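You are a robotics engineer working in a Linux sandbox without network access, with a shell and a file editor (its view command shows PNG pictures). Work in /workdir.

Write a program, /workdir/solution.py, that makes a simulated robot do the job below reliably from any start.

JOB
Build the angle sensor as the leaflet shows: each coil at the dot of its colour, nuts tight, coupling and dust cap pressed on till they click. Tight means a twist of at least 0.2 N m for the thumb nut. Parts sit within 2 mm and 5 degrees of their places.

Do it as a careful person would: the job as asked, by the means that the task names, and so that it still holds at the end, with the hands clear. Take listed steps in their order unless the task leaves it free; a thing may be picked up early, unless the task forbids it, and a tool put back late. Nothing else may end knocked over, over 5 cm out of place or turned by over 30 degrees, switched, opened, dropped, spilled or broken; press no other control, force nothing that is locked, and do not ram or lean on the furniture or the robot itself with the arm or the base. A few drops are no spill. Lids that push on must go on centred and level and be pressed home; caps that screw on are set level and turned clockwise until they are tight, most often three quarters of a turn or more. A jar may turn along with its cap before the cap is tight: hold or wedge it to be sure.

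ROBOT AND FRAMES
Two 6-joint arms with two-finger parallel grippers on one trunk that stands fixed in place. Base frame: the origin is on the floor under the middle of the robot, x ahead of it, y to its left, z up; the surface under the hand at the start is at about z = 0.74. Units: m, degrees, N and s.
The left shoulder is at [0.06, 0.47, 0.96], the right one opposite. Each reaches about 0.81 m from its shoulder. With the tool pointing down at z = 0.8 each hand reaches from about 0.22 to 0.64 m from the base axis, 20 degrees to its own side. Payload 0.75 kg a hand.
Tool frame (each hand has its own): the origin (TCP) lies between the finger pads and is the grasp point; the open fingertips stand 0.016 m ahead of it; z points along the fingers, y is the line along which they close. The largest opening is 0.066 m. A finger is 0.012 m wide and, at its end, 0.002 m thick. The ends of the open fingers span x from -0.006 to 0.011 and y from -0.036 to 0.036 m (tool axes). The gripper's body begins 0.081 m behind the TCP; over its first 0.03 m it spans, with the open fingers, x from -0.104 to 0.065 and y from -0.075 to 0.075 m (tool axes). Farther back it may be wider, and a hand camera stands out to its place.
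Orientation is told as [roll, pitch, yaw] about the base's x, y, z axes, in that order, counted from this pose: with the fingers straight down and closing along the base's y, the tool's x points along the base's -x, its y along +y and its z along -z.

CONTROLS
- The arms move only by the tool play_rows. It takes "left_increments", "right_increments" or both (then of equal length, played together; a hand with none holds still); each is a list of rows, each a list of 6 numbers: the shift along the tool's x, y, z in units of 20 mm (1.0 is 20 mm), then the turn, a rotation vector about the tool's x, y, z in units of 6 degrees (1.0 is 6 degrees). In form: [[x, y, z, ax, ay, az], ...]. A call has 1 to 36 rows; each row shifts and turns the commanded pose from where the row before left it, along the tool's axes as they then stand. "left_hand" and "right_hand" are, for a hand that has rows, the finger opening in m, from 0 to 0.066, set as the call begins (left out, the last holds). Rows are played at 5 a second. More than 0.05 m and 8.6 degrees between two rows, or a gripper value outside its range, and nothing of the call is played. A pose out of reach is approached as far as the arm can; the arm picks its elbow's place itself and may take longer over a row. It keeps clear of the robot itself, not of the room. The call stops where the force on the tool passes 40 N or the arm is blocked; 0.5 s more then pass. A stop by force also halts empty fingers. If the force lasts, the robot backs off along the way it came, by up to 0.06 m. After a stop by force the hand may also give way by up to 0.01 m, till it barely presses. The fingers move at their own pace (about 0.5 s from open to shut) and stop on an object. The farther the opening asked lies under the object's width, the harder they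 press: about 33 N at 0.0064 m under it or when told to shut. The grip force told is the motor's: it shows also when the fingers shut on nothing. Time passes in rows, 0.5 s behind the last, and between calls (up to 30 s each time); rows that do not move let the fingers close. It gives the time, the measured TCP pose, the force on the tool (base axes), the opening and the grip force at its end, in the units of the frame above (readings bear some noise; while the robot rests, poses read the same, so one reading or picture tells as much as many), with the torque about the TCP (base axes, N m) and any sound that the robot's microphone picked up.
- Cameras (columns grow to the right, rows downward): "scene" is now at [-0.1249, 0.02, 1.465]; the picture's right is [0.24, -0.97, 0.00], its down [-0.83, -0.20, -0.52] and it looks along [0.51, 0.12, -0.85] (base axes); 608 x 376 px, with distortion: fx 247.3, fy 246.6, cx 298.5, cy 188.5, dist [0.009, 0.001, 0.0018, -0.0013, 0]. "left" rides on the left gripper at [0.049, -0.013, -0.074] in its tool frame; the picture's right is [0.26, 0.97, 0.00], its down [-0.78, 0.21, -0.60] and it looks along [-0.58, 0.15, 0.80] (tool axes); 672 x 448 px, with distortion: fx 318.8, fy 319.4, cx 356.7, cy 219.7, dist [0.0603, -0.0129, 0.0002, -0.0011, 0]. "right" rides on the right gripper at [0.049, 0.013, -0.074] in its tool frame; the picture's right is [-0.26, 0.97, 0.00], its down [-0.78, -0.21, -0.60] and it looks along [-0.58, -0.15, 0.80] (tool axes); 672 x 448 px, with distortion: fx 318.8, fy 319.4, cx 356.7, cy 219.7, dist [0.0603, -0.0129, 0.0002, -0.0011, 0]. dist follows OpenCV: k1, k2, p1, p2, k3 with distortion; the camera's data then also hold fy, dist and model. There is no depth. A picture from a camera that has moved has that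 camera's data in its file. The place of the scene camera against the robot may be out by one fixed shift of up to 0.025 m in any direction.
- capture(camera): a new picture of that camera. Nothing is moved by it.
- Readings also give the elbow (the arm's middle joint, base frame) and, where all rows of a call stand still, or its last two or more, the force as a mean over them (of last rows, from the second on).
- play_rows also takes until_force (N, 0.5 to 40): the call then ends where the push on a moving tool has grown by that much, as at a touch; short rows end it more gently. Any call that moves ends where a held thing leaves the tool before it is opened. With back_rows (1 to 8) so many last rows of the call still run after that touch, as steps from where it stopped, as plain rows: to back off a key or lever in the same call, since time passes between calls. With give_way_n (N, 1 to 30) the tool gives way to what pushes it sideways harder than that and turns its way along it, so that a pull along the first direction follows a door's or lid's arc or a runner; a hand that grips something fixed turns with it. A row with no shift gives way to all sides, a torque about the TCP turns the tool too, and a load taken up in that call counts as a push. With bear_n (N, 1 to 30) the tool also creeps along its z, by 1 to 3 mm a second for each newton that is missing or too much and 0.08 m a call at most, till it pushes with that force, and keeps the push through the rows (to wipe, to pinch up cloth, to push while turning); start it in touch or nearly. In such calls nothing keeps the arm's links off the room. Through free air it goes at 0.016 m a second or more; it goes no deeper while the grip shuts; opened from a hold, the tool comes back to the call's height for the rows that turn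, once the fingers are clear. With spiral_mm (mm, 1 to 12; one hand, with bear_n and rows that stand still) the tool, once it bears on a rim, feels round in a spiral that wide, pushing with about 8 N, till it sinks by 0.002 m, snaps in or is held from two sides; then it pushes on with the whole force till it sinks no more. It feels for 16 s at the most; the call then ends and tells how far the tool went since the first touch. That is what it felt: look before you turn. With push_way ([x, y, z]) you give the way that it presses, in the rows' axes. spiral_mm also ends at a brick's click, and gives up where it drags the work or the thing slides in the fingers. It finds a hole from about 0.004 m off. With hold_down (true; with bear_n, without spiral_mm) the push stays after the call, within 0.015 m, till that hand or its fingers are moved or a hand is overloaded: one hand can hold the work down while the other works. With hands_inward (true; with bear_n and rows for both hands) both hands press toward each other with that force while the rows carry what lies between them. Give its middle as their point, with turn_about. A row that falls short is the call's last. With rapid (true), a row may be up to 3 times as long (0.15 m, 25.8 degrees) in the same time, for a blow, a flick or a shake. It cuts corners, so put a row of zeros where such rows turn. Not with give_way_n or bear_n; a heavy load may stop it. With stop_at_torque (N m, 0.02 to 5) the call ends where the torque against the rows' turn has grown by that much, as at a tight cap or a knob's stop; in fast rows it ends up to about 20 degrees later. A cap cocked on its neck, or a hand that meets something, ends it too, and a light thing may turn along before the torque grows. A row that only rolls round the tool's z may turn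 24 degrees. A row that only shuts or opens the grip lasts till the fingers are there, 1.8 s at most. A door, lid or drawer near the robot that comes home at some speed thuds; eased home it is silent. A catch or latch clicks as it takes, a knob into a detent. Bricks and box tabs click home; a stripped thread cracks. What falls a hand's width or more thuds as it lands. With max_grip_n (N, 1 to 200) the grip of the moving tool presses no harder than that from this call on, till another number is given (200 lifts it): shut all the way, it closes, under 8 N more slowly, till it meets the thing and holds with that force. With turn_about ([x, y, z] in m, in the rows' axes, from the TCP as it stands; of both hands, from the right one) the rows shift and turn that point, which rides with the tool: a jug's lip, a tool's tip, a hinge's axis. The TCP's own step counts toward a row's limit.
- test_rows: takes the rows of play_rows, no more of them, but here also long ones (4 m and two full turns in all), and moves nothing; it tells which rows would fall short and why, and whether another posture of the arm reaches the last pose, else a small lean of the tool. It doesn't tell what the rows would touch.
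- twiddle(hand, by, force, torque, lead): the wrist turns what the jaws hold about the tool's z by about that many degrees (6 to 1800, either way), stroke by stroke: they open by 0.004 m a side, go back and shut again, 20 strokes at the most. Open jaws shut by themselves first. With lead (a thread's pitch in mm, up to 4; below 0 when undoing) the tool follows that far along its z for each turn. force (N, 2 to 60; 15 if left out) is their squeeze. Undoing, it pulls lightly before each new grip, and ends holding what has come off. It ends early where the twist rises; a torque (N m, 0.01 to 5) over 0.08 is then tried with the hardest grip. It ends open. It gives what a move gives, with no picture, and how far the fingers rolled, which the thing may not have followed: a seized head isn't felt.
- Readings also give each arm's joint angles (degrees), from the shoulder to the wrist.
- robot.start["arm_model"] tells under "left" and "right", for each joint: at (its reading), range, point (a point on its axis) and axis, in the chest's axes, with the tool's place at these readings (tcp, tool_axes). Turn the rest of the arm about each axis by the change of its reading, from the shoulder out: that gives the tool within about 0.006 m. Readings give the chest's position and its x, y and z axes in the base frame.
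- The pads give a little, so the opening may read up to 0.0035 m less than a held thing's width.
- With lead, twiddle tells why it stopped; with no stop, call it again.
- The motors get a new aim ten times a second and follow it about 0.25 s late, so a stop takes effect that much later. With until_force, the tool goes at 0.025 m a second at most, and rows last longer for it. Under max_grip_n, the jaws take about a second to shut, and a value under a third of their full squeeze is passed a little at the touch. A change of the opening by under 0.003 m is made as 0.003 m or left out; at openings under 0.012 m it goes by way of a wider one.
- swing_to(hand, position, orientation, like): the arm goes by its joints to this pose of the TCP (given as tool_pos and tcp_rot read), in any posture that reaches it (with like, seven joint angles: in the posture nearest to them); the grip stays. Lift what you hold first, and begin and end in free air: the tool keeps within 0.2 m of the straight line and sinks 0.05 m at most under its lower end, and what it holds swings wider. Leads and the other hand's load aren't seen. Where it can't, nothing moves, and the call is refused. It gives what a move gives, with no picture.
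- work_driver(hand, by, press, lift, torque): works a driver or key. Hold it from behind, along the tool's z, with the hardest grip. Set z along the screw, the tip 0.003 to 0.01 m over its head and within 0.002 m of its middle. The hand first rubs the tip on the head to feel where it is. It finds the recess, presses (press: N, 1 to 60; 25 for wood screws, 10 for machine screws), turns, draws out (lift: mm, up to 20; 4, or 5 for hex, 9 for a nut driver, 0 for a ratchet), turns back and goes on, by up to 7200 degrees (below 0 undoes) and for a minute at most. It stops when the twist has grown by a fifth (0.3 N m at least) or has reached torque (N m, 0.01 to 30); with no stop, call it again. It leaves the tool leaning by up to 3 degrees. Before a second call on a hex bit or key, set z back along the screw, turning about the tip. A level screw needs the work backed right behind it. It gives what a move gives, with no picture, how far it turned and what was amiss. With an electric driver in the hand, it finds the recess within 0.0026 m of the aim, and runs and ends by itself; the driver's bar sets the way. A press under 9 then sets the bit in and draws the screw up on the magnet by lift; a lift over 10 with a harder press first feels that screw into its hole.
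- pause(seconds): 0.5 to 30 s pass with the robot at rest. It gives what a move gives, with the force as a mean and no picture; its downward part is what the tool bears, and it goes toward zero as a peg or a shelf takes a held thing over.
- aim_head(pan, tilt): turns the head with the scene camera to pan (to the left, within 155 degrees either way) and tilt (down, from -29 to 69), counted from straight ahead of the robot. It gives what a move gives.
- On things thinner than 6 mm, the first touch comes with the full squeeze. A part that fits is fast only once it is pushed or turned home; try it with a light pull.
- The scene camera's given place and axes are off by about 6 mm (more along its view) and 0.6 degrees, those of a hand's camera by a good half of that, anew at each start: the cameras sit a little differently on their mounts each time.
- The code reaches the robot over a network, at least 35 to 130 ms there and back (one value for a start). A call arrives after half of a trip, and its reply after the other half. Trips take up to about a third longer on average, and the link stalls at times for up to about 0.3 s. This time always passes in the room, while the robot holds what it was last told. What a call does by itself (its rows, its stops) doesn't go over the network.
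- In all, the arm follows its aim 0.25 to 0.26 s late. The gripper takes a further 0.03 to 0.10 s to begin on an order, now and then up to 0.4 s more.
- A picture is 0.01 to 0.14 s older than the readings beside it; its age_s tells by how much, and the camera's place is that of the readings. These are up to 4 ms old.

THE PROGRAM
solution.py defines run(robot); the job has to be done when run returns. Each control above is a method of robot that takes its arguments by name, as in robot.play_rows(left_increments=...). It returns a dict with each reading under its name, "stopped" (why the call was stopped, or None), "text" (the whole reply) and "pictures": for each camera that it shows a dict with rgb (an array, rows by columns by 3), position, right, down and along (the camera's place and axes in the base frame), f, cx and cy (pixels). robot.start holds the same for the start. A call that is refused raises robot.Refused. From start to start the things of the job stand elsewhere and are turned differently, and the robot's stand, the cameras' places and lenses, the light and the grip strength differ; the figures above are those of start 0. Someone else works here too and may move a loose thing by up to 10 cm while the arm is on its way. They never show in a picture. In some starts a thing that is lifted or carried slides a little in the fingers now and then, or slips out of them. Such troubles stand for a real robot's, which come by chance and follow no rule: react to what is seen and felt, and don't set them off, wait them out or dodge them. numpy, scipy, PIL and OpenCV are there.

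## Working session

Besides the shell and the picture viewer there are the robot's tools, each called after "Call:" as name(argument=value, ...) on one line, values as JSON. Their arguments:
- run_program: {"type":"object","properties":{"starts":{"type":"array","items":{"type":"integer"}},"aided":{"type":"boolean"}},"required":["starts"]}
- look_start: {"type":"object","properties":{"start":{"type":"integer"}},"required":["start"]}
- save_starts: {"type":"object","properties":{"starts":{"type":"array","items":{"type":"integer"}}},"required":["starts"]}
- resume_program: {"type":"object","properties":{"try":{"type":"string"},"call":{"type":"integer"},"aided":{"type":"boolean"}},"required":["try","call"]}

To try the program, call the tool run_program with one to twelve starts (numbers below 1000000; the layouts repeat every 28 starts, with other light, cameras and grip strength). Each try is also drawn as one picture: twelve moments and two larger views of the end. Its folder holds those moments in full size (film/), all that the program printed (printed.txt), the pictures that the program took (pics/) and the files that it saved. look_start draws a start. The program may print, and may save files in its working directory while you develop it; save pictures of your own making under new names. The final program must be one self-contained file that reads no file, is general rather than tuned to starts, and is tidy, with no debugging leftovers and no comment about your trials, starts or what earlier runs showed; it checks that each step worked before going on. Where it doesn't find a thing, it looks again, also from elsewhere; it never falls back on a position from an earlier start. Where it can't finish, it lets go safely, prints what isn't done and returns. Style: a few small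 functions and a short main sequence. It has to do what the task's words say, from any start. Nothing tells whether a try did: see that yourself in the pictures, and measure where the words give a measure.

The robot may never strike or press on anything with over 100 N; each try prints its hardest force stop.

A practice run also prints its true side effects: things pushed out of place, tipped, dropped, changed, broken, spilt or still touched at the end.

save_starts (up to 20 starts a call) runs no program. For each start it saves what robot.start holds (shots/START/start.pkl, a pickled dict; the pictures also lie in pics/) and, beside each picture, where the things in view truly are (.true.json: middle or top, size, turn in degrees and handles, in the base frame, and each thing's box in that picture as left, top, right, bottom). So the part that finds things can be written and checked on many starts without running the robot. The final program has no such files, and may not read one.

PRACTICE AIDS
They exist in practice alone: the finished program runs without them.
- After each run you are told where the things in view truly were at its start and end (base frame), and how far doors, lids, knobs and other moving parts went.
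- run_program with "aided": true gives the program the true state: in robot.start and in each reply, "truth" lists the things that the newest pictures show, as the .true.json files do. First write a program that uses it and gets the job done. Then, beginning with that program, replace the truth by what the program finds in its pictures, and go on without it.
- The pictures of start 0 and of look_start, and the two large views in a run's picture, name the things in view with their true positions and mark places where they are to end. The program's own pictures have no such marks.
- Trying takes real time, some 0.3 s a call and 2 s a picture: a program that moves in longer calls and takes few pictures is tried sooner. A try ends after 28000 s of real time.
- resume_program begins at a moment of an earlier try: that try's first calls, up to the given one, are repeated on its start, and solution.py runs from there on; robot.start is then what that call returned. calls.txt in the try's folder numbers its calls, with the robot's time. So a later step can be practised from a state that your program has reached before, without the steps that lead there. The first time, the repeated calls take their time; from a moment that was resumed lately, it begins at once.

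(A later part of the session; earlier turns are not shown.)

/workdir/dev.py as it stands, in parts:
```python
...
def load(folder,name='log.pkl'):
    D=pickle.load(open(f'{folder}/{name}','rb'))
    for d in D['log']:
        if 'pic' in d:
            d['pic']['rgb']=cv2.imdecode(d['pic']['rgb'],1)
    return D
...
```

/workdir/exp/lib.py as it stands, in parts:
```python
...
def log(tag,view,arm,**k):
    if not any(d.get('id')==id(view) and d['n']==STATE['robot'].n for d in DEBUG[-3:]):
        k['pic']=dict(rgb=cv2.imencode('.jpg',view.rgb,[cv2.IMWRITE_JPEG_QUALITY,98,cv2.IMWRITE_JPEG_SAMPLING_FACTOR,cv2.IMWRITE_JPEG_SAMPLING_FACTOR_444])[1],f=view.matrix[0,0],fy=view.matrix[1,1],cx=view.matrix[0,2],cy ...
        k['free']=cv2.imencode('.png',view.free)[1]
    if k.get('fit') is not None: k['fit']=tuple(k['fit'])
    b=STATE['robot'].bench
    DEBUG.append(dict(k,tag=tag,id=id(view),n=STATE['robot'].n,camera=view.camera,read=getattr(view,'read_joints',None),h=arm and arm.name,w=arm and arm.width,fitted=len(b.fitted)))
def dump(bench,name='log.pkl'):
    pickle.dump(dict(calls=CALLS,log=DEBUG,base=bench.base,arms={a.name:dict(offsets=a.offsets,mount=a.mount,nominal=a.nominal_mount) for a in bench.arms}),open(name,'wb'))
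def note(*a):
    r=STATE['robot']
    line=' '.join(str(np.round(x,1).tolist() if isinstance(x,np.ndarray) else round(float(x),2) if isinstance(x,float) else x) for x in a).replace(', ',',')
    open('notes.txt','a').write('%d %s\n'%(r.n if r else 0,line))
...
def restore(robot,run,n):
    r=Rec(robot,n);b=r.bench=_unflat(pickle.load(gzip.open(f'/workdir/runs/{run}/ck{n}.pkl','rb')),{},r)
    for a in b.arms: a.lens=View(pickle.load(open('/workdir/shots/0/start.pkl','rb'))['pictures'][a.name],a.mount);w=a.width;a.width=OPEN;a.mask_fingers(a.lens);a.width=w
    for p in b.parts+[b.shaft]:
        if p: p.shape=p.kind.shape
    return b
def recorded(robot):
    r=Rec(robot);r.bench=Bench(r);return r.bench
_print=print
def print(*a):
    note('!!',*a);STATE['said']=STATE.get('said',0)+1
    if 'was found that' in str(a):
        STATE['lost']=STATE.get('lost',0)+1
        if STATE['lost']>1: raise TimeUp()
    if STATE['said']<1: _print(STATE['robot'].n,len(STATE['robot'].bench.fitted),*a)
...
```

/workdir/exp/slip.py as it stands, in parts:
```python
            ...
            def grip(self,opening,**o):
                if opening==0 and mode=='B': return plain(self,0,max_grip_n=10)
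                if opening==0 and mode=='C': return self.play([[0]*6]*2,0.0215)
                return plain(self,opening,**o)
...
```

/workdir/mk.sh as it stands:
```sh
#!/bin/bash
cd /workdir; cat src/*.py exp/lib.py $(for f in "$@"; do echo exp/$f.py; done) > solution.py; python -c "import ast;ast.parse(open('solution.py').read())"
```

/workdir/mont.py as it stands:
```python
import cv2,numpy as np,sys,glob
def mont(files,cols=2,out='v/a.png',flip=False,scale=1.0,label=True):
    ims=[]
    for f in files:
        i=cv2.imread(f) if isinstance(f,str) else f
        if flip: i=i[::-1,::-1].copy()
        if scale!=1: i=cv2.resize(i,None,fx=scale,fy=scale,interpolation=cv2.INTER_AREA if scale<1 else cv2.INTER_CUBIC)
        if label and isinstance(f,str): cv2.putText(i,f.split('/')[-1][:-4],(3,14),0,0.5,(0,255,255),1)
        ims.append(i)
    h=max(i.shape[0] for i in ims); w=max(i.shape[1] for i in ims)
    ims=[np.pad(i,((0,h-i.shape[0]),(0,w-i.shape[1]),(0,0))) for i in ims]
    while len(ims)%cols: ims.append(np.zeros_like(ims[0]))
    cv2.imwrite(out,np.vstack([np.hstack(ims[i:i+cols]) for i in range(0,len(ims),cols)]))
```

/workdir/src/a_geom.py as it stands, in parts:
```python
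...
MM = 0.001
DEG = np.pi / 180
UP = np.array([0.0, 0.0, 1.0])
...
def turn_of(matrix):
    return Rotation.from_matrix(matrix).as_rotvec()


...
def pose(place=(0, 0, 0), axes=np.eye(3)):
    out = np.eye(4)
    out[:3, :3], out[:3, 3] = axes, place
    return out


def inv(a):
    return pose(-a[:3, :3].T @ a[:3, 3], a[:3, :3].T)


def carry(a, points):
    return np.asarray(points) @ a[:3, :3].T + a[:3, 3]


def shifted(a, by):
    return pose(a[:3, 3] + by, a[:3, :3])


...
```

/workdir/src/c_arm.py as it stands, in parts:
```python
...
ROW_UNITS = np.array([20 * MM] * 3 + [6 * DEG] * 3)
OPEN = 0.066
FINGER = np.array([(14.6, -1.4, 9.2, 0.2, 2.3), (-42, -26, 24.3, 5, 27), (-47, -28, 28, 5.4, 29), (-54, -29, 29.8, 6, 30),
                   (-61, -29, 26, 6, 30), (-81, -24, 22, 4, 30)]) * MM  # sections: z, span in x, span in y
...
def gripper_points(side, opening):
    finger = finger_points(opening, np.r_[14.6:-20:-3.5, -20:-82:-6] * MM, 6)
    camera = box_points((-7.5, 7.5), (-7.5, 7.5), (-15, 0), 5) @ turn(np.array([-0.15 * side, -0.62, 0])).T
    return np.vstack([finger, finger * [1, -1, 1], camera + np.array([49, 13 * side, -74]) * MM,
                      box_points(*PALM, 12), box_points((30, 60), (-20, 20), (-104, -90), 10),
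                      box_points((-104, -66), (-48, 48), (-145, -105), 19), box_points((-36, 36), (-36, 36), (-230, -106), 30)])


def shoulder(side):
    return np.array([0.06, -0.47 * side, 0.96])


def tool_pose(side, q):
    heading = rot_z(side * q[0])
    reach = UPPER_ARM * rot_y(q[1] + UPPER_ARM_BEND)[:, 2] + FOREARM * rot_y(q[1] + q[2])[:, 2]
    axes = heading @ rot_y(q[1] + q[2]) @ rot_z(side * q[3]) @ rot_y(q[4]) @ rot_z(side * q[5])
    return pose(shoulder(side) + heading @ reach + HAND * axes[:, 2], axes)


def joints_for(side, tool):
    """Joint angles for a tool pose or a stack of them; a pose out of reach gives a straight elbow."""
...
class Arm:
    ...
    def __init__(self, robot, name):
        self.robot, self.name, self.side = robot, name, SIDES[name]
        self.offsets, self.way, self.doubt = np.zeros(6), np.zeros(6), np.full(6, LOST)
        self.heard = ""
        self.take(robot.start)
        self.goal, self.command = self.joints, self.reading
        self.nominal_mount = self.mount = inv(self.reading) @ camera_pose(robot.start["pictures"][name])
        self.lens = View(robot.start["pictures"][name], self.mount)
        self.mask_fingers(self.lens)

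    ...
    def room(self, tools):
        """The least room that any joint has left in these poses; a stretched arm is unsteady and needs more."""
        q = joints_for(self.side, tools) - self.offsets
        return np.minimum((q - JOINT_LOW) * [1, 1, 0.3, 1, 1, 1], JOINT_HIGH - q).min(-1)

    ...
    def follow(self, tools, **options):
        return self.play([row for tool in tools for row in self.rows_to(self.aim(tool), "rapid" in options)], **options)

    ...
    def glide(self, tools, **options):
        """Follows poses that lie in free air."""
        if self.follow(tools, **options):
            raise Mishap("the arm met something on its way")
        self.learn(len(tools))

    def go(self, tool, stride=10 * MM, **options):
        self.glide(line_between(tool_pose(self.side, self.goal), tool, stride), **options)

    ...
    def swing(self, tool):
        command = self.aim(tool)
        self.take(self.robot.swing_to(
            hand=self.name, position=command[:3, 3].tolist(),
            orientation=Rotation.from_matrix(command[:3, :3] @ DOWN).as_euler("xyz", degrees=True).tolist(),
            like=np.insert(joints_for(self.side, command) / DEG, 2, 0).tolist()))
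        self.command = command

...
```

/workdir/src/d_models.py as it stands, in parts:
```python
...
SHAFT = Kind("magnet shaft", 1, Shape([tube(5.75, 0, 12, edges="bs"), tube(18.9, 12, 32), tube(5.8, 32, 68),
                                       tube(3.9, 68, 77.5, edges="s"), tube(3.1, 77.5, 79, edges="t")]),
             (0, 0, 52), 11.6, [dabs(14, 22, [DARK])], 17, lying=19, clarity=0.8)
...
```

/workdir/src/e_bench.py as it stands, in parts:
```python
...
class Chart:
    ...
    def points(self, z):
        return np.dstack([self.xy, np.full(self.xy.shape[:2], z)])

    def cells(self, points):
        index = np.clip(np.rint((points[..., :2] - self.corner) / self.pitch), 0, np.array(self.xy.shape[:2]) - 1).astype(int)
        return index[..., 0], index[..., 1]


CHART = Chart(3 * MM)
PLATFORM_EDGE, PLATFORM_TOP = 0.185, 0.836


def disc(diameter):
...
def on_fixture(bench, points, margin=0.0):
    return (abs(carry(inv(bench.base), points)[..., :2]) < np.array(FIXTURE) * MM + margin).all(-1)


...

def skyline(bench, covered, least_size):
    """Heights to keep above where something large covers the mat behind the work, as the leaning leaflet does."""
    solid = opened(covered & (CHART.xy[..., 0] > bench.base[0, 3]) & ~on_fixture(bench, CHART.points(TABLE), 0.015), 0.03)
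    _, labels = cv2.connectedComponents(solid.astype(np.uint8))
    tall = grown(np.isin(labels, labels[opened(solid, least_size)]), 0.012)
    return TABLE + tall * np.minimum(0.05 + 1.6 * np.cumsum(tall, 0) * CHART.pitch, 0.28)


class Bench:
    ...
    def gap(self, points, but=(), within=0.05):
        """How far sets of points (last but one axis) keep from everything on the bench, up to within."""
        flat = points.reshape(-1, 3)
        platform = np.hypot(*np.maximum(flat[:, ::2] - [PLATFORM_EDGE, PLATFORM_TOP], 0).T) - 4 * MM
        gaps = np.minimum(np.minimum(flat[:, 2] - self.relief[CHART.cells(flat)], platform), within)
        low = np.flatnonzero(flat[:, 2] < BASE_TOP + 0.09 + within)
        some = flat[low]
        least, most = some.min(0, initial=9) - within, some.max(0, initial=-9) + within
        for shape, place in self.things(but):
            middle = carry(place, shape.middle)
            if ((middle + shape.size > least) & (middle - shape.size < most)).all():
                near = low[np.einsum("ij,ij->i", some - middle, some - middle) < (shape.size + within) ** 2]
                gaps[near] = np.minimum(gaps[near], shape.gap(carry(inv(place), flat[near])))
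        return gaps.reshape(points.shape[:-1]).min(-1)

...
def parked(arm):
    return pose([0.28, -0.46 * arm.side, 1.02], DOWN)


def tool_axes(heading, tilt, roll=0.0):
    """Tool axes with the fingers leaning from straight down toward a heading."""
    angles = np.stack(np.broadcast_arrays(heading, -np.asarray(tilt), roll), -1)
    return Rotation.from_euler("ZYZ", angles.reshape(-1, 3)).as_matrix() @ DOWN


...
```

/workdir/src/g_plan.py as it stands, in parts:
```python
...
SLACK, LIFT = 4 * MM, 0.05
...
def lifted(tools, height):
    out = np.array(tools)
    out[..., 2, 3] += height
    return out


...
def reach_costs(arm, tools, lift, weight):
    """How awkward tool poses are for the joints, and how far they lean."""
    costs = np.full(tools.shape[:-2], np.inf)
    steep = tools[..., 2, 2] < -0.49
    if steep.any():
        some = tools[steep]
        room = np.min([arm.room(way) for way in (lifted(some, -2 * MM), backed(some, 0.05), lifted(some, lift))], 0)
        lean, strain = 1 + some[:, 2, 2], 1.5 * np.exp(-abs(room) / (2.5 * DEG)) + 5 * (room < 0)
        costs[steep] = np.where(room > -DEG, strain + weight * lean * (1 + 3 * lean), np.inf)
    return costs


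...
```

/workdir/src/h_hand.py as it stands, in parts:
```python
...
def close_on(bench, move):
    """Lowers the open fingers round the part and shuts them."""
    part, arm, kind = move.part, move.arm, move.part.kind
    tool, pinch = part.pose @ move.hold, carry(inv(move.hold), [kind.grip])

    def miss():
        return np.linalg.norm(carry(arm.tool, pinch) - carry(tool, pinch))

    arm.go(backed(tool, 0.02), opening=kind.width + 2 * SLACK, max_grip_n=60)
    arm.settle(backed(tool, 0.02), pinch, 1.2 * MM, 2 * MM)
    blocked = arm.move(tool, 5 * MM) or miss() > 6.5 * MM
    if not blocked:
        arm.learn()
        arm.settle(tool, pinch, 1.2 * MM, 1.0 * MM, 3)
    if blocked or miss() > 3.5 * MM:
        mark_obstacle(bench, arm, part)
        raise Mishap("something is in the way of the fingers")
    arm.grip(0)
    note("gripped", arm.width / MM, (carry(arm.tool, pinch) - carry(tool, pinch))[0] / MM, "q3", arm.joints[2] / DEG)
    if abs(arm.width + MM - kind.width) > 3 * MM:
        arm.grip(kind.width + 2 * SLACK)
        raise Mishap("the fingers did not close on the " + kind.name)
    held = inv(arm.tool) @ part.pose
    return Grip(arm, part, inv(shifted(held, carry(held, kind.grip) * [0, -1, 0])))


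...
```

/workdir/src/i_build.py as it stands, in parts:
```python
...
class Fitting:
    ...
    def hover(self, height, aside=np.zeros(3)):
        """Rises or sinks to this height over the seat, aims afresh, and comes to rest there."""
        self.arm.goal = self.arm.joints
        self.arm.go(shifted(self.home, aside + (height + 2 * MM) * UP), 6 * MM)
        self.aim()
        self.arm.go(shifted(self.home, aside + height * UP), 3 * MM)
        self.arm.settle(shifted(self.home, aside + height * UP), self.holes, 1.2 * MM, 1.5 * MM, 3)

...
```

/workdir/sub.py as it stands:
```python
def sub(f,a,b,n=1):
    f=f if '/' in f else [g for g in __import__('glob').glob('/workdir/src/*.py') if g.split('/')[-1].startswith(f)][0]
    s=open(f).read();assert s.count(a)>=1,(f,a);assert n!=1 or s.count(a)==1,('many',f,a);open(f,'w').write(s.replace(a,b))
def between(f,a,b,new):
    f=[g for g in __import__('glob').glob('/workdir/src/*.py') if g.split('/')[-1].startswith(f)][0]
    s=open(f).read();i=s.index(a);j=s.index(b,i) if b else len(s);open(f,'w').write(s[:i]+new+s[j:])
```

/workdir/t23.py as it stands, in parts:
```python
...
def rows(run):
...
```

```bash
cd /workdir && cat > t80.py <<'E'
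from dev import *
import os
for d in sorted(glob.glob('runs/0[2-9]*')):
    if not os.path.exists(d+'/log.pkl'): continue
    try: L=pickle.load(open(d+'/log.pkl','rb'))
    except Exception as e: continue
    C=L['calls'];n=0
    for i,c in enumerate(C):
        r=c['reply']
        ks=[k for k in r if 'reach' in k]
        if ks:
            h='left' if 'left' in ks[0] else 'right'
            n+=1
            if n<3: print(d[5:],c['n'],ks,r[ks[0]],np.round(r[h+'_tool_pos'],3),r[h+'_tcp_rot'],r.get(h+'_joint angles'))
E
python t80.py
```

```text
032_start0 355 ['left hand out of reach, approached as far as the arm can'] row 7 (row 7: joint 6 at its end (1 is at the shoulder); short by 0.002 m and 4.0 degrees) [0.39 0.05 0.84] [-0.8, -2.5, 133.1] [52.0, 44.6, 0.0, 63.4, -0.7, 74.5, -174.8]
032_start0 359 ['left hand out of reach, approached as far as the arm can'] row 12 (row 12: joint 6 at its end (1 is at the shoulder); short by 0.002 m and 8.0 degrees) [0.39 0.06 0.84] [-0.7, -2.6, 123.0] [51.9, 44.0, 0.0, 64.3, -1.0, 74.2, 175.1]
034_start0 435 ['left hand out of reach, approached as far as the arm can'] row 1 (row 1: joint 6 at its end (1 is at the shoulder); short by 0.004 m and 7.0 degrees) [0.39 0.06 0.83] [-0.1, -2.5, 123.2] [51.8, 44.0, 0.0, 65.5, -0.4, 72.9, 175.1]
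050_start9 631 ['left hand out of reach, approached as far as the arm can'] row 1 (row 1: the arm would meet the robot's body; short by 0.006 m and 1.0 degrees) [0.24 0.06 0.8 ] [-4.1, -6.2, 81.9] [69.6, 34.0, 0.0, 91.7, -7.8, 57.9, 155.5]
050_start9 636 ['left hand out of reach, approached as far as the arm can'] row 4 (row 4: the arm would meet the robot's body; short by 0.004 m and 0.0 degrees) [0.24 0.06 0.77] [-5.1, -9.1, 82.2] [70.6, 39.1, 0.0, 89.9, -10.3, 57.1, 158.4]
057_start81 619 ['right hand out of reach, approached as far as the arm can'] row 1 (row 1: joint 2 at its end (1 is at the shoulder); short by 0.01 m and 2.0 degrees) [0.39 0.   0.83] [0.3, 10.0, 100.2] [57.5, 67.3, 0.0, 22.3, -6.6, 97.9, -43.2]
057_start81 621 ['right hand out of reach, approached as far as the arm can'] row 6 (row 6: joint 6 at its end (1 is at the shoulder); short by 0.002 m and 7.0 degrees) [0.39 0.01 0.83] [5.6, 11.5, -124.5] [57.2, 47.1, 0.0, 61.3, -6.8, 60.4, -175.0]
067_start123 258 ['left hand out of reach, approached as far as the arm can'] row 4 (row 4: the arm would meet the robot's body; short by 0.007 m and 0.0 degrees) [0.23 0.4  0.8 ] [-1.8, -0.8, -170.4] [24.3, -2.3, 0.0, 153.3, -2.0, 30.7, -144.4]
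067_start129 261 ['left hand out of reach, approached as far as the arm can'] row 3 (row 3: the arm would meet the robot's body; short by 0.006 m and 0.0 degrees) [0.23 0.44 0.81] [1.5, -7.0, -158.9] [4.3, -3.9, 0.0, 153.1, 7.3, 36.7, -160.7]
067_start129 266 ['left hand out of reach, approached as far as the arm can'] row 3 (row 3: the arm would meet the robot's body; short by 0.006 m and 0.0 degrees) [0.23 0.44 0.81] [2.2, -7.1, -159.4] [4.1, -3.8, 0.0, 153.1, 8.3, 36.5, -162.1]
```

```bash
cd /workdir && cat > exp/body.py <<'E'
def run(robot):
    bench=recorded(robot);rng=np.random.default_rng(int(robot.start['left_tool_pos'][0]*1e4));out=[];t0=time.time()
    for arm in bench.arms: arm.swing(parked(arm))
    while time.time()-t0<7*60:
        arm=bench.arms[rng.integers(2)]
        p=np.array([rng.uniform(.19,.33),-arm.side*rng.uniform(-.1,.65),rng.uniform(.76,.86)])
        tool=pose(p,tool_axes(np.array([rng.uniform(0,2*np.pi)]),rng.uniform(-45,45)*DEG,rng.choice([0,0,rng.uniform(0,6.3)]))[0])
        if arm.room(tool)<0: continue
        flat=carry(tool,gripper_points(arm.side,0.03))
        if (np.hypot(*np.maximum(flat[:, ::2] - [PLATFORM_EDGE, PLATFORM_TOP], 0).T)).min()<4*MM: continue
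        a,b=joints_for(arm.side,arm.reading),joints_for(arm.side,lifted(tool,.05))
        way=[tool_pose(arm.side,a+(b-a)*t) for t in np.linspace(0,1,5)]+[tool];rows=[]
        for u,v in zip(way,way[1:]):
            s=inv(u)@v;rows.append((np.r_[s[:3,3],turn_of(s[:3,:3])]/ROW_UNITS).round(3).tolist())
        try: r=robot.test_rows(**{arm.name+'_increments':rows})['text']
        except robot.Refused as e: r='REFUSED '+str(e)
        out.append((arm.side,tool,r))
    pickle.dump(out,open('body.pkl','wb'));_print(len(out))
E
./mk.sh body
```

```text
(no output)
```

Call:
run_program(starts=[129,123,0])

```text
start 129: the program ran to its end; ended at 231 s after 5346 calls; force stops 0; side effects: none; picture: runs/069_start129/film.png
truly, at the start (base frame, m): coil middle [0.395, 0.325, 0.752], turned 84.0 degrees; coil middle [0.329, 0.29, 0.759], turned -167.0 degrees; coil middle [0.252, 0.238, 0.756], turned 107.0 degrees; coil middle [0.287, 0.169, 0.753], turned -170.0 degrees; coil middle [0.223, 0.349, 0.753], turned 14.0 degrees; coil middle [0.302, 0.424, 0.753], turned 65.0 degrees; ball bearing middle [0.437, 0.218, 0.745], turned 99.0 degrees; ball bearing middle [0.549, -0.051, 0.745], turned -133.0 degrees; magnet shaft middle [0.469, 0.421, 0.779], turned -5.0 degrees; spacer middle [0.581, 0.197, 0.759], turned 179.0 degrees; spacer middle [0.561, 0.053, 0.759], turned -9.0 degrees; spacer middle [0.597, 0.411, 0.759], turned -148.0 degrees; round circuit board middle [0.322, -0.241, 0.763], turned 138.0 degrees; end plate middle [0.53, -0.269, 0.751], turned 106.0 degrees; thumb nut middle [0.239, 0.166, 0.747], turned -149.0 degrees; thumb nut middle [0.278, 0.095, 0.747], turned 64.0 degrees
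truly, at the end (base frame, m): coil middle [0.395, 0.325, 0.752], turned 84.0 degrees; coil middle [0.329, 0.29, 0.759], turned -167.0 degrees; coil middle [0.252, 0.238, 0.756], turned 107.0 degrees; coil middle [0.287, 0.169, 0.753], turned -170.0 degrees; coil middle [0.223, 0.349, 0.753], turned 14.0 degrees; coil middle [0.302, 0.424, 0.753], turned 65.0 degrees; ball bearing middle [0.437, 0.218, 0.745], turned 99.0 degrees; ball bearing middle [0.549, -0.051, 0.745], turned -133.0 degrees; magnet shaft middle [0.469, 0.421, 0.779], turned -5.0 degrees; spacer middle [0.581, 0.197, 0.759], turned 179.0 degrees; spacer middle [0.561, 0.053, 0.759], turned -9.0 degrees; spacer middle [0.597, 0.411, 0.759], turned -148.0 degrees; round circuit board middle [0.322, -0.241, 0.763], turned 138.0 degrees; end plate middle [0.53, -0.269, 0.751], turned 106.0 degrees; thumb nut middle [0.239, 0.166, 0.747], turned -149.0 degrees; thumb nut middle [0.278, 0.095, 0.747], turned 64.0 degrees
5344

start 123: the program ran to its end; ended at 445 s after 3852 calls; force stops 0; side effects: none; picture: runs/069_start123/film.png
truly, at the start (base frame, m): coil middle [0.336, 0.385, 0.759], turned 151.0 degrees; coil middle [0.236, 0.393, 0.753], turned -4.0 degrees; coil middle [0.3, 0.3, 0.759], turned -103.0 degrees; coil middle [0.346, 0.288, 0.759], turned -90.0 degrees; coil middle [0.227, 0.336, 0.753], turned -124.0 degrees; coil middle [0.478, 0.442, 0.753], turned -15.0 degrees; ball bearing middle [0.694, 0.384, 0.745], turned -76.0 degrees; ball bearing middle [0.231, 0.091, 0.745], turned 176.0 degrees; magnet shaft middle [0.261, 0.212, 0.779], turned 34.0 degrees; spacer middle [0.355, 0.443, 0.759], turned -165.0 degrees; spacer middle [0.56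, 0.165, 0.759], turned -49.0 degrees; spacer middle [0.53, 0.33, 0.765], turned -88.0 degrees; round circuit board middle [0.277, -0.177, 0.763], turned -55.0 degrees; end plate middle [0.554, -0.275, 0.751], turned 93.0 degrees; thumb nut middle [0.24, 0.275, 0.747], turned -125.0 degrees; thumb nut middle [0.283, 0.094, 0.747], turned 28.0 degrees
truly, at the end (base frame, m): coil middle [0.336, 0.385, 0.759], turned 151.0 degrees; coil middle [0.236, 0.393, 0.753], turned -4.0 degrees; coil middle [0.3, 0.3, 0.759], turned -103.0 degrees; coil middle [0.346, 0.288, 0.759], turned -90.0 degrees; coil middle [0.227, 0.336, 0.753], turned -124.0 degrees; coil middle [0.478, 0.442, 0.753], turned -15.0 degrees; ball bearing middle [0.694, 0.384, 0.745], turned -76.0 degrees; ball bearing middle [0.231, 0.091, 0.745], turned 176.0 degrees; magnet shaft middle [0.261, 0.212, 0.779], turned 34.0 degrees; spacer middle [0.355, 0.443, 0.759], turned -165.0 degrees; spacer middle [0.56, 0.165, 0.759], turned -49.0 degrees; spacer middle [0.53, 0.33, 0.765], turned -88.0 degrees; round circuit board middle [0.277, -0.177, 0.763], turned -55.0 degrees; end plate middle [0.554, -0.275, 0.751], turned 93.0 degrees; thumb nut middle [0.24, 0.275, 0.747], turned -125.0 degrees; thumb nut middle [0.283, 0.094, 0.747], turned 28.0 degrees
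3850

start 0: the program ran to its end; ended at 252 s after 5183 calls; force stops 0; side effects: none; picture: runs/069_start0/film.png
truly, at the start (base frame, m): coil middle [0.328, 0.26, 0.759], turned 67.0 degrees; coil middle [0.262, 0.366, 0.753], turned -124.0 degrees; coil middle [0.266, 0.177, 0.759], turned -90.0 degrees; coil middle [0.418, 0.148, 0.753], turned 80.0 degrees; coil middle [0.247, 0.225, 0.753], turned 107.0 degrees; coil middle [0.317, 0.411, 0.753], turned -1.0 degrees; ball bearing middle [0.517, -0.137, 0.745], turned -89.0 degrees; ball bearing middle [0.573, -0.11, 0.745], turned 113.0 degrees; magnet shaft middle [0.578, 0.025, 0.779], turned -77.0 degrees; spacer middle [0.544, 0.114, 0.759], turned -112.0 degrees; spacer middle [0.472, -0.169, 0.759], turned 136.0 degrees; spacer middle [0.612, 0.326, 0.759], turned 155.0 degrees; round circuit board middle [0.302, -0.296, 0.763], turned -155.0 degrees; end plate middle [0.491, -0.318, 0.751], turned 96.0 degrees; thumb nut middle [0.273, 0.082, 0.747], turned -62.0 degrees; thumb nut middle [0.241, 0.006, 0.747], turned -85.0 degrees
truly, at the end (base frame, m): coil middle [0.328, 0.26, 0.759], turned 67.0 degrees; coil middle [0.262, 0.366, 0.753], turned -124.0 degrees; coil middle [0.266, 0.177, 0.759], turned -90.0 degrees; coil middle [0.418, 0.148, 0.753], turned 80.0 degrees; coil middle [0.247, 0.225, 0.753], turned 107.0 degrees; coil middle [0.317, 0.411, 0.753], turned -1.0 degrees; ball bearing middle [0.517, -0.137, 0.745], turned -89.0 degrees; ball bearing middle [0.573, -0.11, 0.745], turned 113.0 degrees; magnet shaft middle [0.578, 0.025, 0.779], turned -77.0 degrees; spacer middle [0.544, 0.114, 0.759], turned -112.0 degrees; spacer middle [0.472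, -0.169, 0.759], turned 136.0 degrees; spacer middle [0.612, 0.326, 0.759], turned 155.0 degrees; round circuit board middle [0.302, -0.296, 0.763], turned -155.0 degrees; end plate middle [0.491, -0.318, 0.751], turned 96.0 degrees; thumb nut middle [0.273, 0.082, 0.747], turned -62.0 degrees; thumb nut middle [0.241, 0.006, 0.747], turned -85.0 degrees
5181
```

```bash
cd /workdir && cat > t81.py <<'E'
from dev import *
import re,collections
D=[x for d in glob.glob('runs/069_*') for x in pickle.load(open(d+'/body.pkl','rb'))]
c=collections.Counter(re.sub(r'[-0-9.]+','#',x[2])[:200] for x in D)
for k,v in c.most_common(12): print(v,k)
bad=np.array(["body" in x[2] for x in D]);print(bad.sum())
F=[]
for side,tool,r in D:
    P=carry(tool,gripper_points(side,0.066));s=shoulder(side)
    rad=np.linalg.norm(P[:,:2]-s[:2],axis=1)
    F.append([np.hypot(*np.maximum(P[:, ::2] - [PLATFORM_EDGE, PLATFORM_TOP], 0).T).min(),np.hypot(rad,np.maximum(P[:,2]-.96,0)).min(),*tool[:3,3]*[1,-side,1]])
F=np.array(F)
import matplotlib;matplotlib.use('Agg');import matplotlib.pyplot as plt
f,a=plt.subplots(1,2,figsize=(14,7))
a[0].plot(F[~bad,0],F[~bad,1],'g.',ms=1);a[0].plot(F[bad,0],F[bad,1],'r.',ms=3);a[0].set_ylim(0,.25);a[0].grid()
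a[1].plot(F[~bad,3],F[~bad,2],'g.',ms=1);a[1].plot(F[bad,3],F[bad,2],'r.',ms=3)
plt.savefig('v/a.png')
E
python t81.py
```

```text
14021 every row is in reach
148 right hand would fall short: row # (row #: the arm would meet the robot's body; short by # m and # degrees; no clear posture reaches the last pose from here; it does with the tool turned by [#, #, #] 
146 left hand would fall short: row # (row #: the arm would meet the robot's body; short by # m and # degrees; no clear posture reaches the last pose from here; it does with the tool turned by [#, #, #] d
18 right hand would fall short: row #, # (row #: the arm would meet the robot's body; short by # m and # degrees; no clear posture reaches the last pose from here; it does with the tool turned by [#, #, 
11 left hand would fall short: row # (row #: joint # at its end (# is at the shoulder); short by # m and # degrees; another posture of the arm reaches the last pose)
9 right hand would fall short: row # (row #: joint # at its end (# is at the shoulder); short by # m and # degrees; another posture of the arm reaches the last pose)
8 left hand would fall short: row #, # (row #: the arm would meet the robot's body; short by # m and # degrees; no clear posture reaches the last pose from here; it does with the tool turned by [#, #, #
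4 left hand would fall short: row # (row #: the arm can't take that pose from this posture; short by # m and # degrees; another posture of the arm reaches the last pose)
3 left hand would fall short: row # (row #: the arm would meet the robot's body; short by # m and # degrees; another posture of the arm reaches the last pose)
3 right hand would fall short: row # (row #: the arm would meet the robot's body; short by # m and # degrees; another posture of the arm reaches the last pose)
2 left hand would fall short: row # (row #: the arm would meet the robot's body; short by # m and # degrees; no clear posture reaches the last pose from here)
1 left hand would fall short: row #, # (row #: the arm would meet the robot's body; short by # m and # degrees; no clear posture reaches the last pose from here)
329Traceback (most recent call last):
  File "/workdir/t81.py", line 13, in <module>
    import matplotlib;matplotlib.use('Agg');import matplotlib.pyplot as plt
    ^^^^^^^^^^^^^^^^^
ModuleNotFoundError: No module named 'matplotlib'
```

```bash
cd /workdir && sed -i '/^import matplotlib/,$d' t81.py && cat >> t81.py <<'E'
im=np.full((600,1400,3),255,np.uint8)
for k in range(0,250,25): cv2.line(im,(0,int(600-k*2.4)),(600,int(600-k*2.4)),(200,200,200));cv2.putText(im,str(k),(570,int(600-k*2.4)),0,.4,(0,0,0))
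for k in range(0,150,10): cv2.line(im,(k*4,0),(k*4,600),(200,200,200));cv2.putText(im,str(k),(k*4,595),0,.4,(0,0,0))
for b,col,r in((~bad,(0,160,0),0),(bad,(0,0,255),2)):
  for f in F[b]:
    cv2.circle(im,(int(f[0]*4000),int(600-f[1]*2400)),r,col,-1);cv2.circle(im,(int(750+f[3]*900),int(600-(f[2]-.18)*3000)),r,col,-1)
cv2.imwrite('v/a.png',im)
E
python t81.py | tail -1
```

```text
329
```

View /workdir/v/a.png

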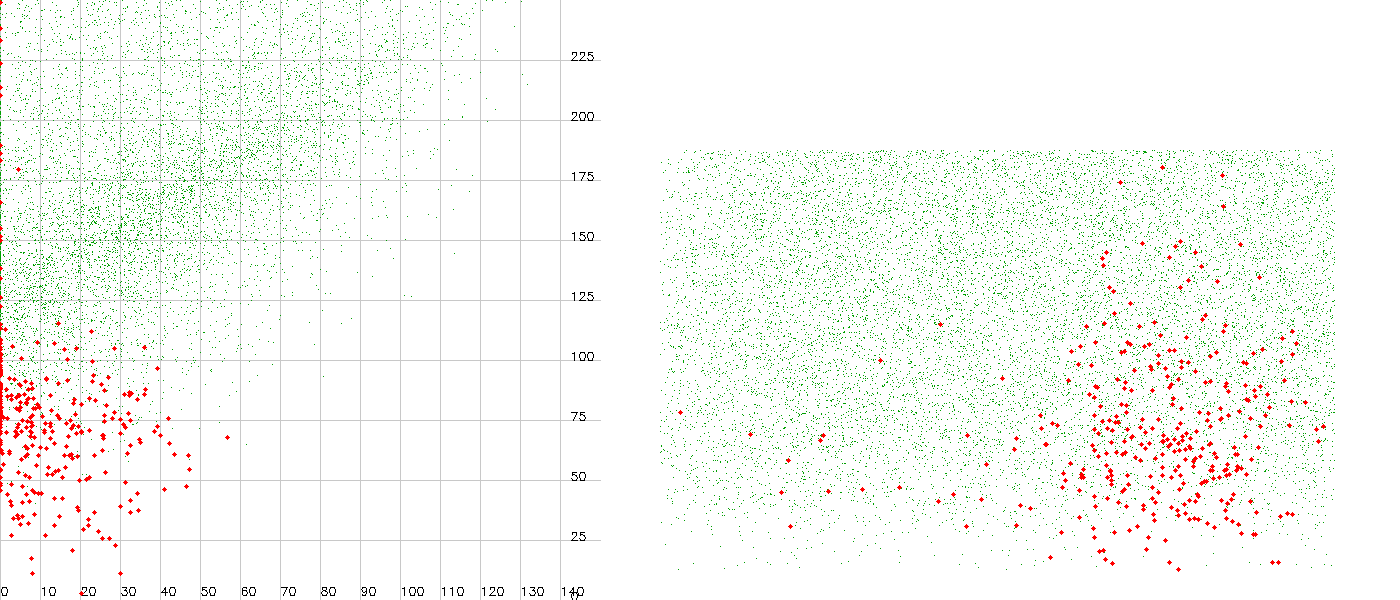

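```bash
cd /workdir && cat > t82.py <<'E'
from dev import *
D=[x for d in glob.glob('runs/069_*') for x in pickle.load(open(d+'/body.pkl','rb'))]
S=[]
for side,tool,r in D:
    P=carry(tool,gripper_points(side,0.066));s=shoulder(side)
    if np.hypot(*np.maximum(P[:, ::2] - [PLATFORM_EDGE, PLATFORM_TOP], 0).T).min()<4*MM: continue
    Q=(P-s)*[1,-side,1]
    if np.hypot(*Q[:,:2].T).min()<.14: S.append((Q,'body' in r))
Q=np.array([s[0] for s in S]);bad=np.array([s[1] for s in S]);print(len(Q),bad.sum())
for Z in (-.08,-.06,-.04,-.02,0,.02,.04):
    d=np.hypot(np.hypot(Q[...,0],Q[...,1]),np.maximum(Q[...,2]-Z,0)).min(1)
    s=np.sort(d[bad]);print('capsule',Z,[(round(s[-k]*1e3),int((d[~bad]<s[-k]).sum())) for k in(1,3,10,20)])
    d=np.where(Q[...,2]<Z+.04,np.hypot(Q[...,0],Q[...,1]),1).min(1)
    s=np.sort(d[bad]);print('   cyl',Z+.04,[(round(s[-k]*1e3),int((d[~bad]<s[-k]).sum())) for k in(1,3,10,20)])
    d=np.where(Q[...,2]<Z+.04,np.maximum(abs(Q[...,0]),abs(Q[...,1])),1).min(1)
    s=np.sort(d[bad]);print('   box',Z+.04,[(round(s[-k]*1e3),int((d[~bad]<s[-k]).sum())) for k in(1,3,10,20)])
E
python t82.py
```

```text
1820 199
capsule -0.08 [(116, 396), (111, 278), (105, 171), (97, 84)]
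   cyl -0.04 [(125, 657), (118, 450), (109, 235), (99, 110)]
   box -0.04 [(107, 538), (103, 421), (92, 192), (87, 125)]
capsule -0.06 [(115, 475), (109, 332), (102, 202), (93, 94)]
   cyl -0.019999999999999997 [(120, 657), (115, 479), (105, 258), (93, 108)]
   box -0.019999999999999997 [(107, 675), (99, 451), (89, 220), (86, 181)]
capsule -0.04 [(115, 558), (109, 384), (101, 247), (91, 107)]
   cyl 0.0 [(115, 554), (107, 372), (101, 255), (91, 121)]
   box 0.0 [(107, 767), (99, 518), (88, 244), (82, 178)]
capsule -0.02 [(115, 590), (107, 413), (101, 279), (91, 140)]
   cyl 0.02 [(115, 605), (107, 420), (101, 294), (90, 140)]
   box 0.02 [(107, 819), (99, 562), (87, 272), (81, 198)]
capsule 0 [(115, 616), (107, 434), (100, 298), (90, 148)]
   cyl 0.04 [(115, 627), (107, 443), (99, 293), (90, 157)]
   box 0.04 [(107, 845), (99, 590), (87, 297), (80, 199)]
capsule 0.02 [(115, 632), (107, 446), (99, 301), (90, 161)]
   cyl 0.06 [(115, 643), (107, 453), (99, 304), (90, 165)]
   box 0.06 [(107, 853), (99, 605), (87, 306), (80, 211)]
capsule 0.04 [(115, 650), (107, 457), (99, 308), (90, 169)]
   cyl 0.08 [(115, 653), (107, 459), (99, 312), (90, 173)]
   box 0.08 [(107, 865), (99, 610), (87, 316), (80, 219)]
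```

```bash
cd /workdir && cat > ed.py <<'E'
from sub import *
sub('e',"PLATFORM_EDGE, PLATFORM_TOP = 0.185, 0.836\n","PLATFORM_EDGE, PLATFORM_TOP = 0.185, 0.836\nCOLUMN_RADIUS, COLUMN_TOP = 0.092, 0.92\n")
sub('e','''def skyline(''','''def body_gap(points):
    """How far points keep from the robot's platform and from the columns on which its arms stand."""
    x, y, z = points.T
    platform = np.hypot(np.maximum(x - PLATFORM_EDGE, 0), np.maximum(z - PLATFORM_TOP, 0)) - 4 * MM
    column = np.linalg.norm([x - shoulder(-1)[0], abs(y) - shoulder(-1)[1], np.maximum(z - COLUMN_TOP, 0)], axis=0)
    return np.minimum(platform, column - COLUMN_RADIUS)


def skyline(''')
sub('e','''        platform = np.hypot(*np.maximum(flat[:, ::2] - [PLATFORM_EDGE, PLATFORM_TOP], 0).T) - 4 * MM
        gaps = np.minimum(np.minimum(flat[:, 2] - self.relief[CHART.cells(flat)], platform), within)
''','''        gaps = np.minimum(np.minimum(flat[:, 2] - self.relief[CHART.cells(flat)], body_gap(flat)), within)
''')
sub('c','''        self.heard = ""
''','''        self.heard, self.snags = "", []
''')
sub('c','''        """Follows poses that lie in free air."""
        if self.follow(tools, **options):
''','''        """Follows poses that lie in free air, and remembers a posture in which that fails."""
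        if self.follow(tools, **options):
            self.snags.append(self.joints)
''')
sub('g','''        costs[steep] = np.where(''','''        strain += sum(2.5 * (abs(joints_for(arm.side, some) - snag).max(-1) < 15 * DEG) for snag in arm.snags)
        costs[steep] = np.where(''')
sub('exp/lib.py',"    for p in b.parts+[b.shaft]:","    for a in b.arms: a.__dict__.setdefault('snags',[])\n    for p in b.parts+[b.shaft]:")
E
python ed.py; ls runs/067_start129 runs/067_start123 | grep ck | tr '\n' ' '; grep -n "=====" runs/067_start129/notes.txt runs/067_start123/notes.txt | head -30; sed -n 175,196p runs/067_start129/notes.txt
```

```text
ck127.pkl ck149.pkl ck185.pkl ck208.pkl ck232.pkl ck255.pkl ck283.pkl ck304.pkl ck330.pkl ck355.pkl ck377.pkl ck411.pkl ck446.pkl ck495.pkl ck553.pkl ck616.pkl ck681.pkl ck737.pkl ck764.pkl ck86.pkl ck127.pkl ck151.pkl ck177.pkl ck200.pkl ck225.pkl ck250.pkl ck296.pkl ck85.pkl runs/067_start129/notes.txt:63:85 ===== 0 bearing t 142 cpu 21 rss [272,188]
runs/067_start129/notes.txt:88:127 ===== 1 yellow coil t 206 cpu 27 rss [310,235]
runs/067_start129/notes.txt:106:151 ===== 2 red coil t 236 cpu 30 rss [334,240]
runs/067_start129/notes.txt:124:177 ===== 3 blue coil t 269 cpu 33 rss [334,252]
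runs/067_start129/notes.txt:142:200 ===== 4 blue coil t 301 cpu 35 rss [334,253]
runs/067_start129/notes.txt:160:225 ===== 5 red coil t 337 cpu 38 rss [334,253]
runs/067_start129/notes.txt:179:250 ===== 6 yellow coil t 371 cpu 41 rss [334,254]
runs/067_start123/notes.txt:63:86 ===== 0 bearing t 152 cpu 22 rss [274,211]
runs/067_start123/notes.txt:91:127 ===== 1 yellow coil t 222 cpu 28 rss [334,243]
runs/067_start123/notes.txt:109:149 ===== 2 red coil t 258 cpu 31 rss [334,243]
runs/067_start123/notes.txt:136:185 ===== 3 blue coil t 314 cpu 39 rss [338,235]
runs/067_start123/notes.txt:154:208 ===== 4 blue coil t 351 cpu 43 rss [338,249]
runs/067_start123/notes.txt:172:232 ===== 5 red coil t 390 cpu 46 rss [338,250]
runs/067_start123/notes.txt:192:255 ===== 6 yellow coil t 431 cpu 49 rss [338,247]
runs/067_start123/notes.txt:215:283 ===== 7 magnet shaft t 483 cpu 55 rss [338,249]
runs/067_start123/notes.txt:232:304 ===== 8 spacer t 512 cpu 57 rss [345,249]
runs/067_start123/notes.txt:252:330 ===== 9 spacer t 555 cpu 61 rss [345,253]
runs/067_start123/notes.txt:271:355 ===== 10 spacer t 601 cpu 66 rss [345,253]
runs/067_start123/notes.txt:290:377 ===== 11 circuit board t 636 cpu 70 rss [345,253]
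runs/067_start123/notes.txt:316:411 ===== 12 end plate t 684 cpu 72 rss [345,254]
runs/067_start123/notes.txt:349:446 ===== 13 bearing t 734 cpu 74 rss [345,255]
runs/067_start123/notes.txt:385:495 ===== 14 thumb nut t 816 cpu 78 rss [345,256]
runs/067_start123/notes.txt:425:553 ===== 15 thumb nut t 930 cpu 83 rss [345,257]
runs/067_start123/notes.txt:469:616 ===== 16 thumb nut t 1045 cpu 88 rss [345,258]
runs/067_start123/notes.txt:513:681 ===== 17 dust cap t 1167 cpu 90 rss [345,260]
runs/067_start123/notes.txt:549:737 ===== 18 coupling t 1248 cpu 95 rss [345,261]
245 sensor 0.71 492 [-0.5,0.3,-0.3,-0.0,0.2,-0.1]
245   true-mine [-0.2,0.1,0.0] tilt 0 0.4
250 sensor 0.76 1235 [-0.1,0.5,-0.4,-0.0,0.2,-0.1]
250 SEATED? 0.61 123 [0.0,-0.2,0.0,0.3,0.2,-0.0] free 0.68 122 [-0.4,-0.7,-0.7,-0.1,1.5,-120.1] true [-0.0,-0.5,0.4] 0
250 ===== 6 yellow coil t 371 cpu 41 rss [334,254]
250 route yellow coil 1 left 0.07 5.0 0.03 0.03820034
250 travel 1 1 -3.0
252 loose 0.05 0 [5.1,-2.0,-1.2,-0.8,0.5,-0.0]
252 travel 1 1 -3.0
254 travel 1 1 -3.0
256 travel 1 1 -3.0
258 found yellow coil 0.83 [234.7,446.1,752.9] 0
258 route yellow coil 1 left 0.17 5.0 0.13 0.03820034
258 travel 1 1 -3.0
260 loose 0.86 0 [0.1,-0.3,-0.5,-0.8,0.4,0.1]
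261 STOP left hand out of reach,approached as far as the arm can
261 !! Trying again: the arm met something on its way
263 route yellow coil 1 left 0.2 5.0 0.16 0.03820034
263 travel 1 1 -3.0
265 loose 0.85 0 [-0.6,0.1,-0.5,-0.4,0.9,0.1]
266 STOP left hand out of reach,approached as far as the arm can
266 !! Trying again: the arm met something on its way
```

```bash
cd /workdir && cat > ed.py <<'E'
from sub import *
sub('c',"OPEN = 0.066\n","OPEN, GENTLE, FIRM = 0.066, 10, 60\n")
sub('h','''    """Lowers the open fingers round the part and shuts them."""''','''    """Lowers the open fingers round the part and shuts them; a small round part is carried with a gentle grip."""''')
sub('h',"opening=kind.width + 2 * SLACK, max_grip_n=60)","opening=kind.width + 2 * SLACK, max_grip_n=FIRM)")
sub('h','''    arm.grip(0)
    note("gripped"''','''    arm.grip(0, max_grip_n=FIRM if kind.keyed or kind is SHAFT or on_fixture(bench, part.middle) else GENTLE)
    note("gripped"''')
sub('i','''        """Rises or sinks to this height over the seat, aims afresh, and comes to rest there."""
        self.arm.goal = self.arm.joints
        self.arm.go(shifted(self.home, aside + (height + 2 * MM) * UP), 6 * MM)
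''','''        """Rises or sinks to this height over the seat with a firm grip, aims afresh, and comes to rest there."""
        self.arm.goal = self.arm.joints
        self.arm.go(shifted(self.home, aside + (height + 2 * MM) * UP), 6 * MM, opening=0, max_grip_n=FIRM)
''')
E
python ed.py; printf "067_start129 250 9\n" > exp/res.txt; ./mk.sh res
```

```text
(no output)
```

Call:
resume_program(try="067_start129", call=250, aided=true)

```text
start 129: the program ran to its end; ended at 485 s after 78 calls; force stops 0; side effects: none; picture: runs/070_start129/film.png
truly, at the start (base frame, m): coil middle [0.395, 0.325, 0.752], turned 84.0 degrees; coil middle [0.329, 0.29, 0.759], turned -167.0 degrees; coil middle [0.252, 0.238, 0.756], turned 107.0 degrees; coil middle [0.287, 0.169, 0.753], turned -170.0 degrees; coil middle [0.223, 0.349, 0.753], turned 14.0 degrees; coil middle [0.302, 0.424, 0.753], turned 65.0 degrees; ball bearing middle [0.437, 0.218, 0.745], turned 99.0 degrees; ball bearing middle [0.549, -0.051, 0.745], turned -133.0 degrees; magnet shaft middle [0.469, 0.421, 0.779], turned -5.0 degrees; spacer middle [0.581, 0.197, 0.759], turned 179.0 degrees; spacer middle [0.561, 0.053, 0.759], turned -9.0 degrees; spacer middle [0.597, 0.411, 0.759], turned -148.0 degrees; round circuit board middle [0.322, -0.241, 0.763], turned 138.0 degrees; end plate middle [0.53, -0.269, 0.751], turned 106.0 degrees; thumb nut middle [0.239, 0.166, 0.747], turned -149.0 degrees; thumb nut middle [0.278, 0.095, 0.747], turned 64.0 degrees
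truly, at the end (base frame, m): coil middle [0.42, 0.09, 0.773], turned -105.0 degrees; coil middle [0.455, 0.03, 0.773], turned 131.0 degrees; coil middle [0.385, 0.03, 0.773], turned -111.0 degrees; coil middle [0.42, 0.011, 0.773], turned 125.0 degrees; coil middle [0.385, 0.07, 0.773], turned 50.0 degrees; coil middle [0.455, 0.07, 0.773], turned 91.0 degrees; ball bearing middle [0.549, -0.051, 0.745], turned -133.0 degrees; magnet shaft middle [0.42, 0.05, 0.8], turned -77.0 degrees; spacer middle [0.581, 0.197, 0.759], turned 179.0 degrees; spacer middle [0.561, 0.053, 0.759], turned -9.0 degrees; spacer middle [0.48, 0.05, 0.779], turned 152.0 degrees; round circuit board middle [0.322, -0.241, 0.763], turned 138.0 degrees; end plate middle [0.53, -0.269, 0.751], turned 106.0 degrees; thumb nut middle [0.239, 0.166, 0.747], turned -149.0 degrees; thumb nut middle [0.278, 0.095, 0.747], turned 64.0 degrees; thumb nut middle [0.272, 0.018, 0.747], turned 52.0 degrees
fitted 9 cpu 9 rss [241, 136]
```

```bash
cd /workdir && cat runs/070_start129/notes.txt; python - <<'E'
import pickle
L=pickle.load(open('/workdir/runs/070_start129/log.pkl','rb'))
for c in L['calls'][8:32]: print(c['n'],c['name'],c['args'],c['reply'].get('left_gripper_force'),c['reply'].get('left_width'))
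E
```

```text
250 ===== 6 yellow coil t 0 cpu 0 rss [141,87]
250 route yellow coil 1 left 0.08 5.0 0.04 0.03820034
250 travel 1 1 -3.0
252 loose 0.05 0 [5.2,-2.3,-1.3,0.8,0.9,-0.0]
252 travel 1 1 -3.0
254 travel 1 1 -3.0
256 travel 1 1 -3.0
258 found yellow coil 0.84 [234.8,447.3,752.0] 0
258 route yellow coil 1 left 0.66 -5.0 0.02 0.3439198
258 travel 1 1 -3.0
260 loose 0.87 0 [-0.1,-1.3,0.1,0.1,0.6,-0.2]
268 gripped 22.9 [-1.0,0.3,-0.1] q3 153.42
270 held 0.81 102 [0.6,0.0,1.0,-0.6,-0.2,-0.1]
270 travel 1 1 -3.14
273 held 0.75 102 [0.1,0.0,-0.2,-0.2,-0.2,-0.0]
273 sensor 0.69 969 [-0.2,-0.1,-0.2,-0.0,-0.1,-0.0]
273   true-mine [-0.2,0.1,-0.3] tilt 0 0.4
275  peck 0 [0.6,0.4] -0.0 dz -3.8
276 lower [0.4,-0.3,4.1]
277 lower [0.6,-0.5,0.3]
278 held 0.76 83 [0.6,-0.2,-0.3,0.4,1.1,0.1]
278 sensor 0.63 819 [-0.4,0.1,-0.3,-0.1,0.0,-0.2]
278   true-mine [0.5,0.4,-0.8] tilt 1 1.3
283 sensor 0.74 1144 [0.0,0.1,-0.5,-0.1,-0.0,-0.1]
283 SEATED? 0.75 105 [-0.3,0.1,-0.1,0.0,0.2,-0.0] free 0.81 107 [-0.8,0.3,-0.7,0.1,1.3,-0.0] true [-0.4,-0.2,0.5] 0
283 ===== 7 magnet shaft t 418 cpu 5 rss [221,114]
283 route magnet shaft 1 left 0.07 5.0 0.01 0.06295731
283 travel 1 1 -3.24
285 loose 0.93 0 [-0.2,0.1,0.1,0.3,-0.1,-0.2]
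288 gripped 10.9 [0.3,-0.2,0.2] q3 107.09
290 held 0.83 143 [-0.2,-0.0,1.3,-0.1,0.2,0.0]
290 travel 1 1 -3.0
293 held 0.63 146 [0.1,-0.1,0.1,0.0,0.2,-0.0]
293 sensor 0.71 990 [-0.5,0.3,0.0,-0.3,0.0,-0.1]
293   true-mine [-0.5,0.3,-0.1] tilt 1 0.3
296  peck 0 [-2.8,1.0] 0.0 dz -5.8
297 lower [1.0,-1.4,0.2]
298 held 0.54 144 [-1.1,-0.1,0.4,0.2,-1.0,-0.0]
298 sensor 0.7 911 [0.0,-0.0,-0.1,-0.3,-0.1,-0.1]
298   true-mine [-0.4,-0.2,0.2] tilt 1 1.5
303 sensor 0.76 1227 [-0.1,0.2,-0.0,-0.3,0.0,-0.1]
303 SEATED? 0.6 211 [-0.1,0.2,0.1,0.1,0.2,-0.0] free 0.6 211 [-0.3,0.3,0.7,-0.0,-0.2,-67.9] true [0.0,-0.4,-0.5] 0
303 ===== 8 spacer t 445 cpu 7 rss [241,134]
303 route spacer 1 left 0.34 10.0 0.04 0.3008663
303 travel 1 1 -3.07
305 loose 0.94 0 [0.2,-0.2,-2.3,-0.0,-0.1,-0.0]
309 gripped 13.0 [0.3,0.7,0.2] q3 76.24
311 held 0.86 61 [-0.5,0.3,0.3,-0.7,0.0,0.2]
311 travel 1 1 -3.0
314 held 0.83 60 [-0.0,-0.1,-0.1,0.1,-0.2,-0.0]
314 sensor 0.71 579 [-0.5,0.6,-0.9,-0.2,-0.0,-0.0]
314   true-mine [-0.7,0.9,0.6] tilt 1 0.2
318  peck 0 [-1.8,0.9] 0.0 dz -5.2
319 lower [1.2,-2.1,23.4]
320 lower [1.2,-2.2,13.8]
321 lower [1.2,-2.1,1.5]
322 held 0.84 28 [-1.1,0.1,0.3,0.2,-1.3,-0.0]
322 sensor 0.43 714 [-0.5,0.6,-0.6,-0.2,-0.1,0.0]
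322   true-mine [-0.7,0.5,0.8] tilt 1 1.9
327 sensor 0.64 632 [-0.3,0.7,-0.1,-0.1,0.0,0.1]
327 SEATED? 0.81 67 [-0.1,-0.4,-0.1,-0.1,0.1,-0.0] free 0.87 64 [1.2,-1.5,-1.8,-0.4,-1.1,-52.2] true [0.2,-0.9,0.2] 0
327 travel 1 1 -3.0
259 play_rows {'left_hand': 0.066} 0.1 0.066
260 capture {'camera': 'left'} None None
261 play_rows {'max_grip_n': 60, 'left_hand': 0.032} 0.0 0.032
262 play_rows {} 0.1 0.032
263 play_rows {} 0.0 0.032
264 play_rows {} 0.0 0.032
265 play_rows {} 0.1 0.032
266 play_rows {} 0.1 0.032
267 play_rows {} 0.1 0.032
268 play_rows {'max_grip_n': 10, 'left_hand': 0.0} 8.4 0.0229
269 play_rows {} 8.0 0.0229
270 capture {'camera': 'left'} None None
271 play_rows {} 8.6 0.0229
272 play_rows {'max_grip_n': 60, 'left_hand': 0.0} 32.5 0.0225
273 capture {'camera': 'left'} None None
274 play_rows {} 32.0 0.0225
275 play_rows {} 31.9 0.0225
276 play_rows {} 32.2 0.0225
277 play_rows {} 32.2 0.0225
278 capture {'camera': 'left'} None None
279 play_rows {} 32.4 0.0225
280 play_rows {'left_hand': 0.032} 0.0 0.0325
281 play_rows {} 0.0 0.0325
282 play_rows {'left_hand': 0.066} 0.1 0.066
```

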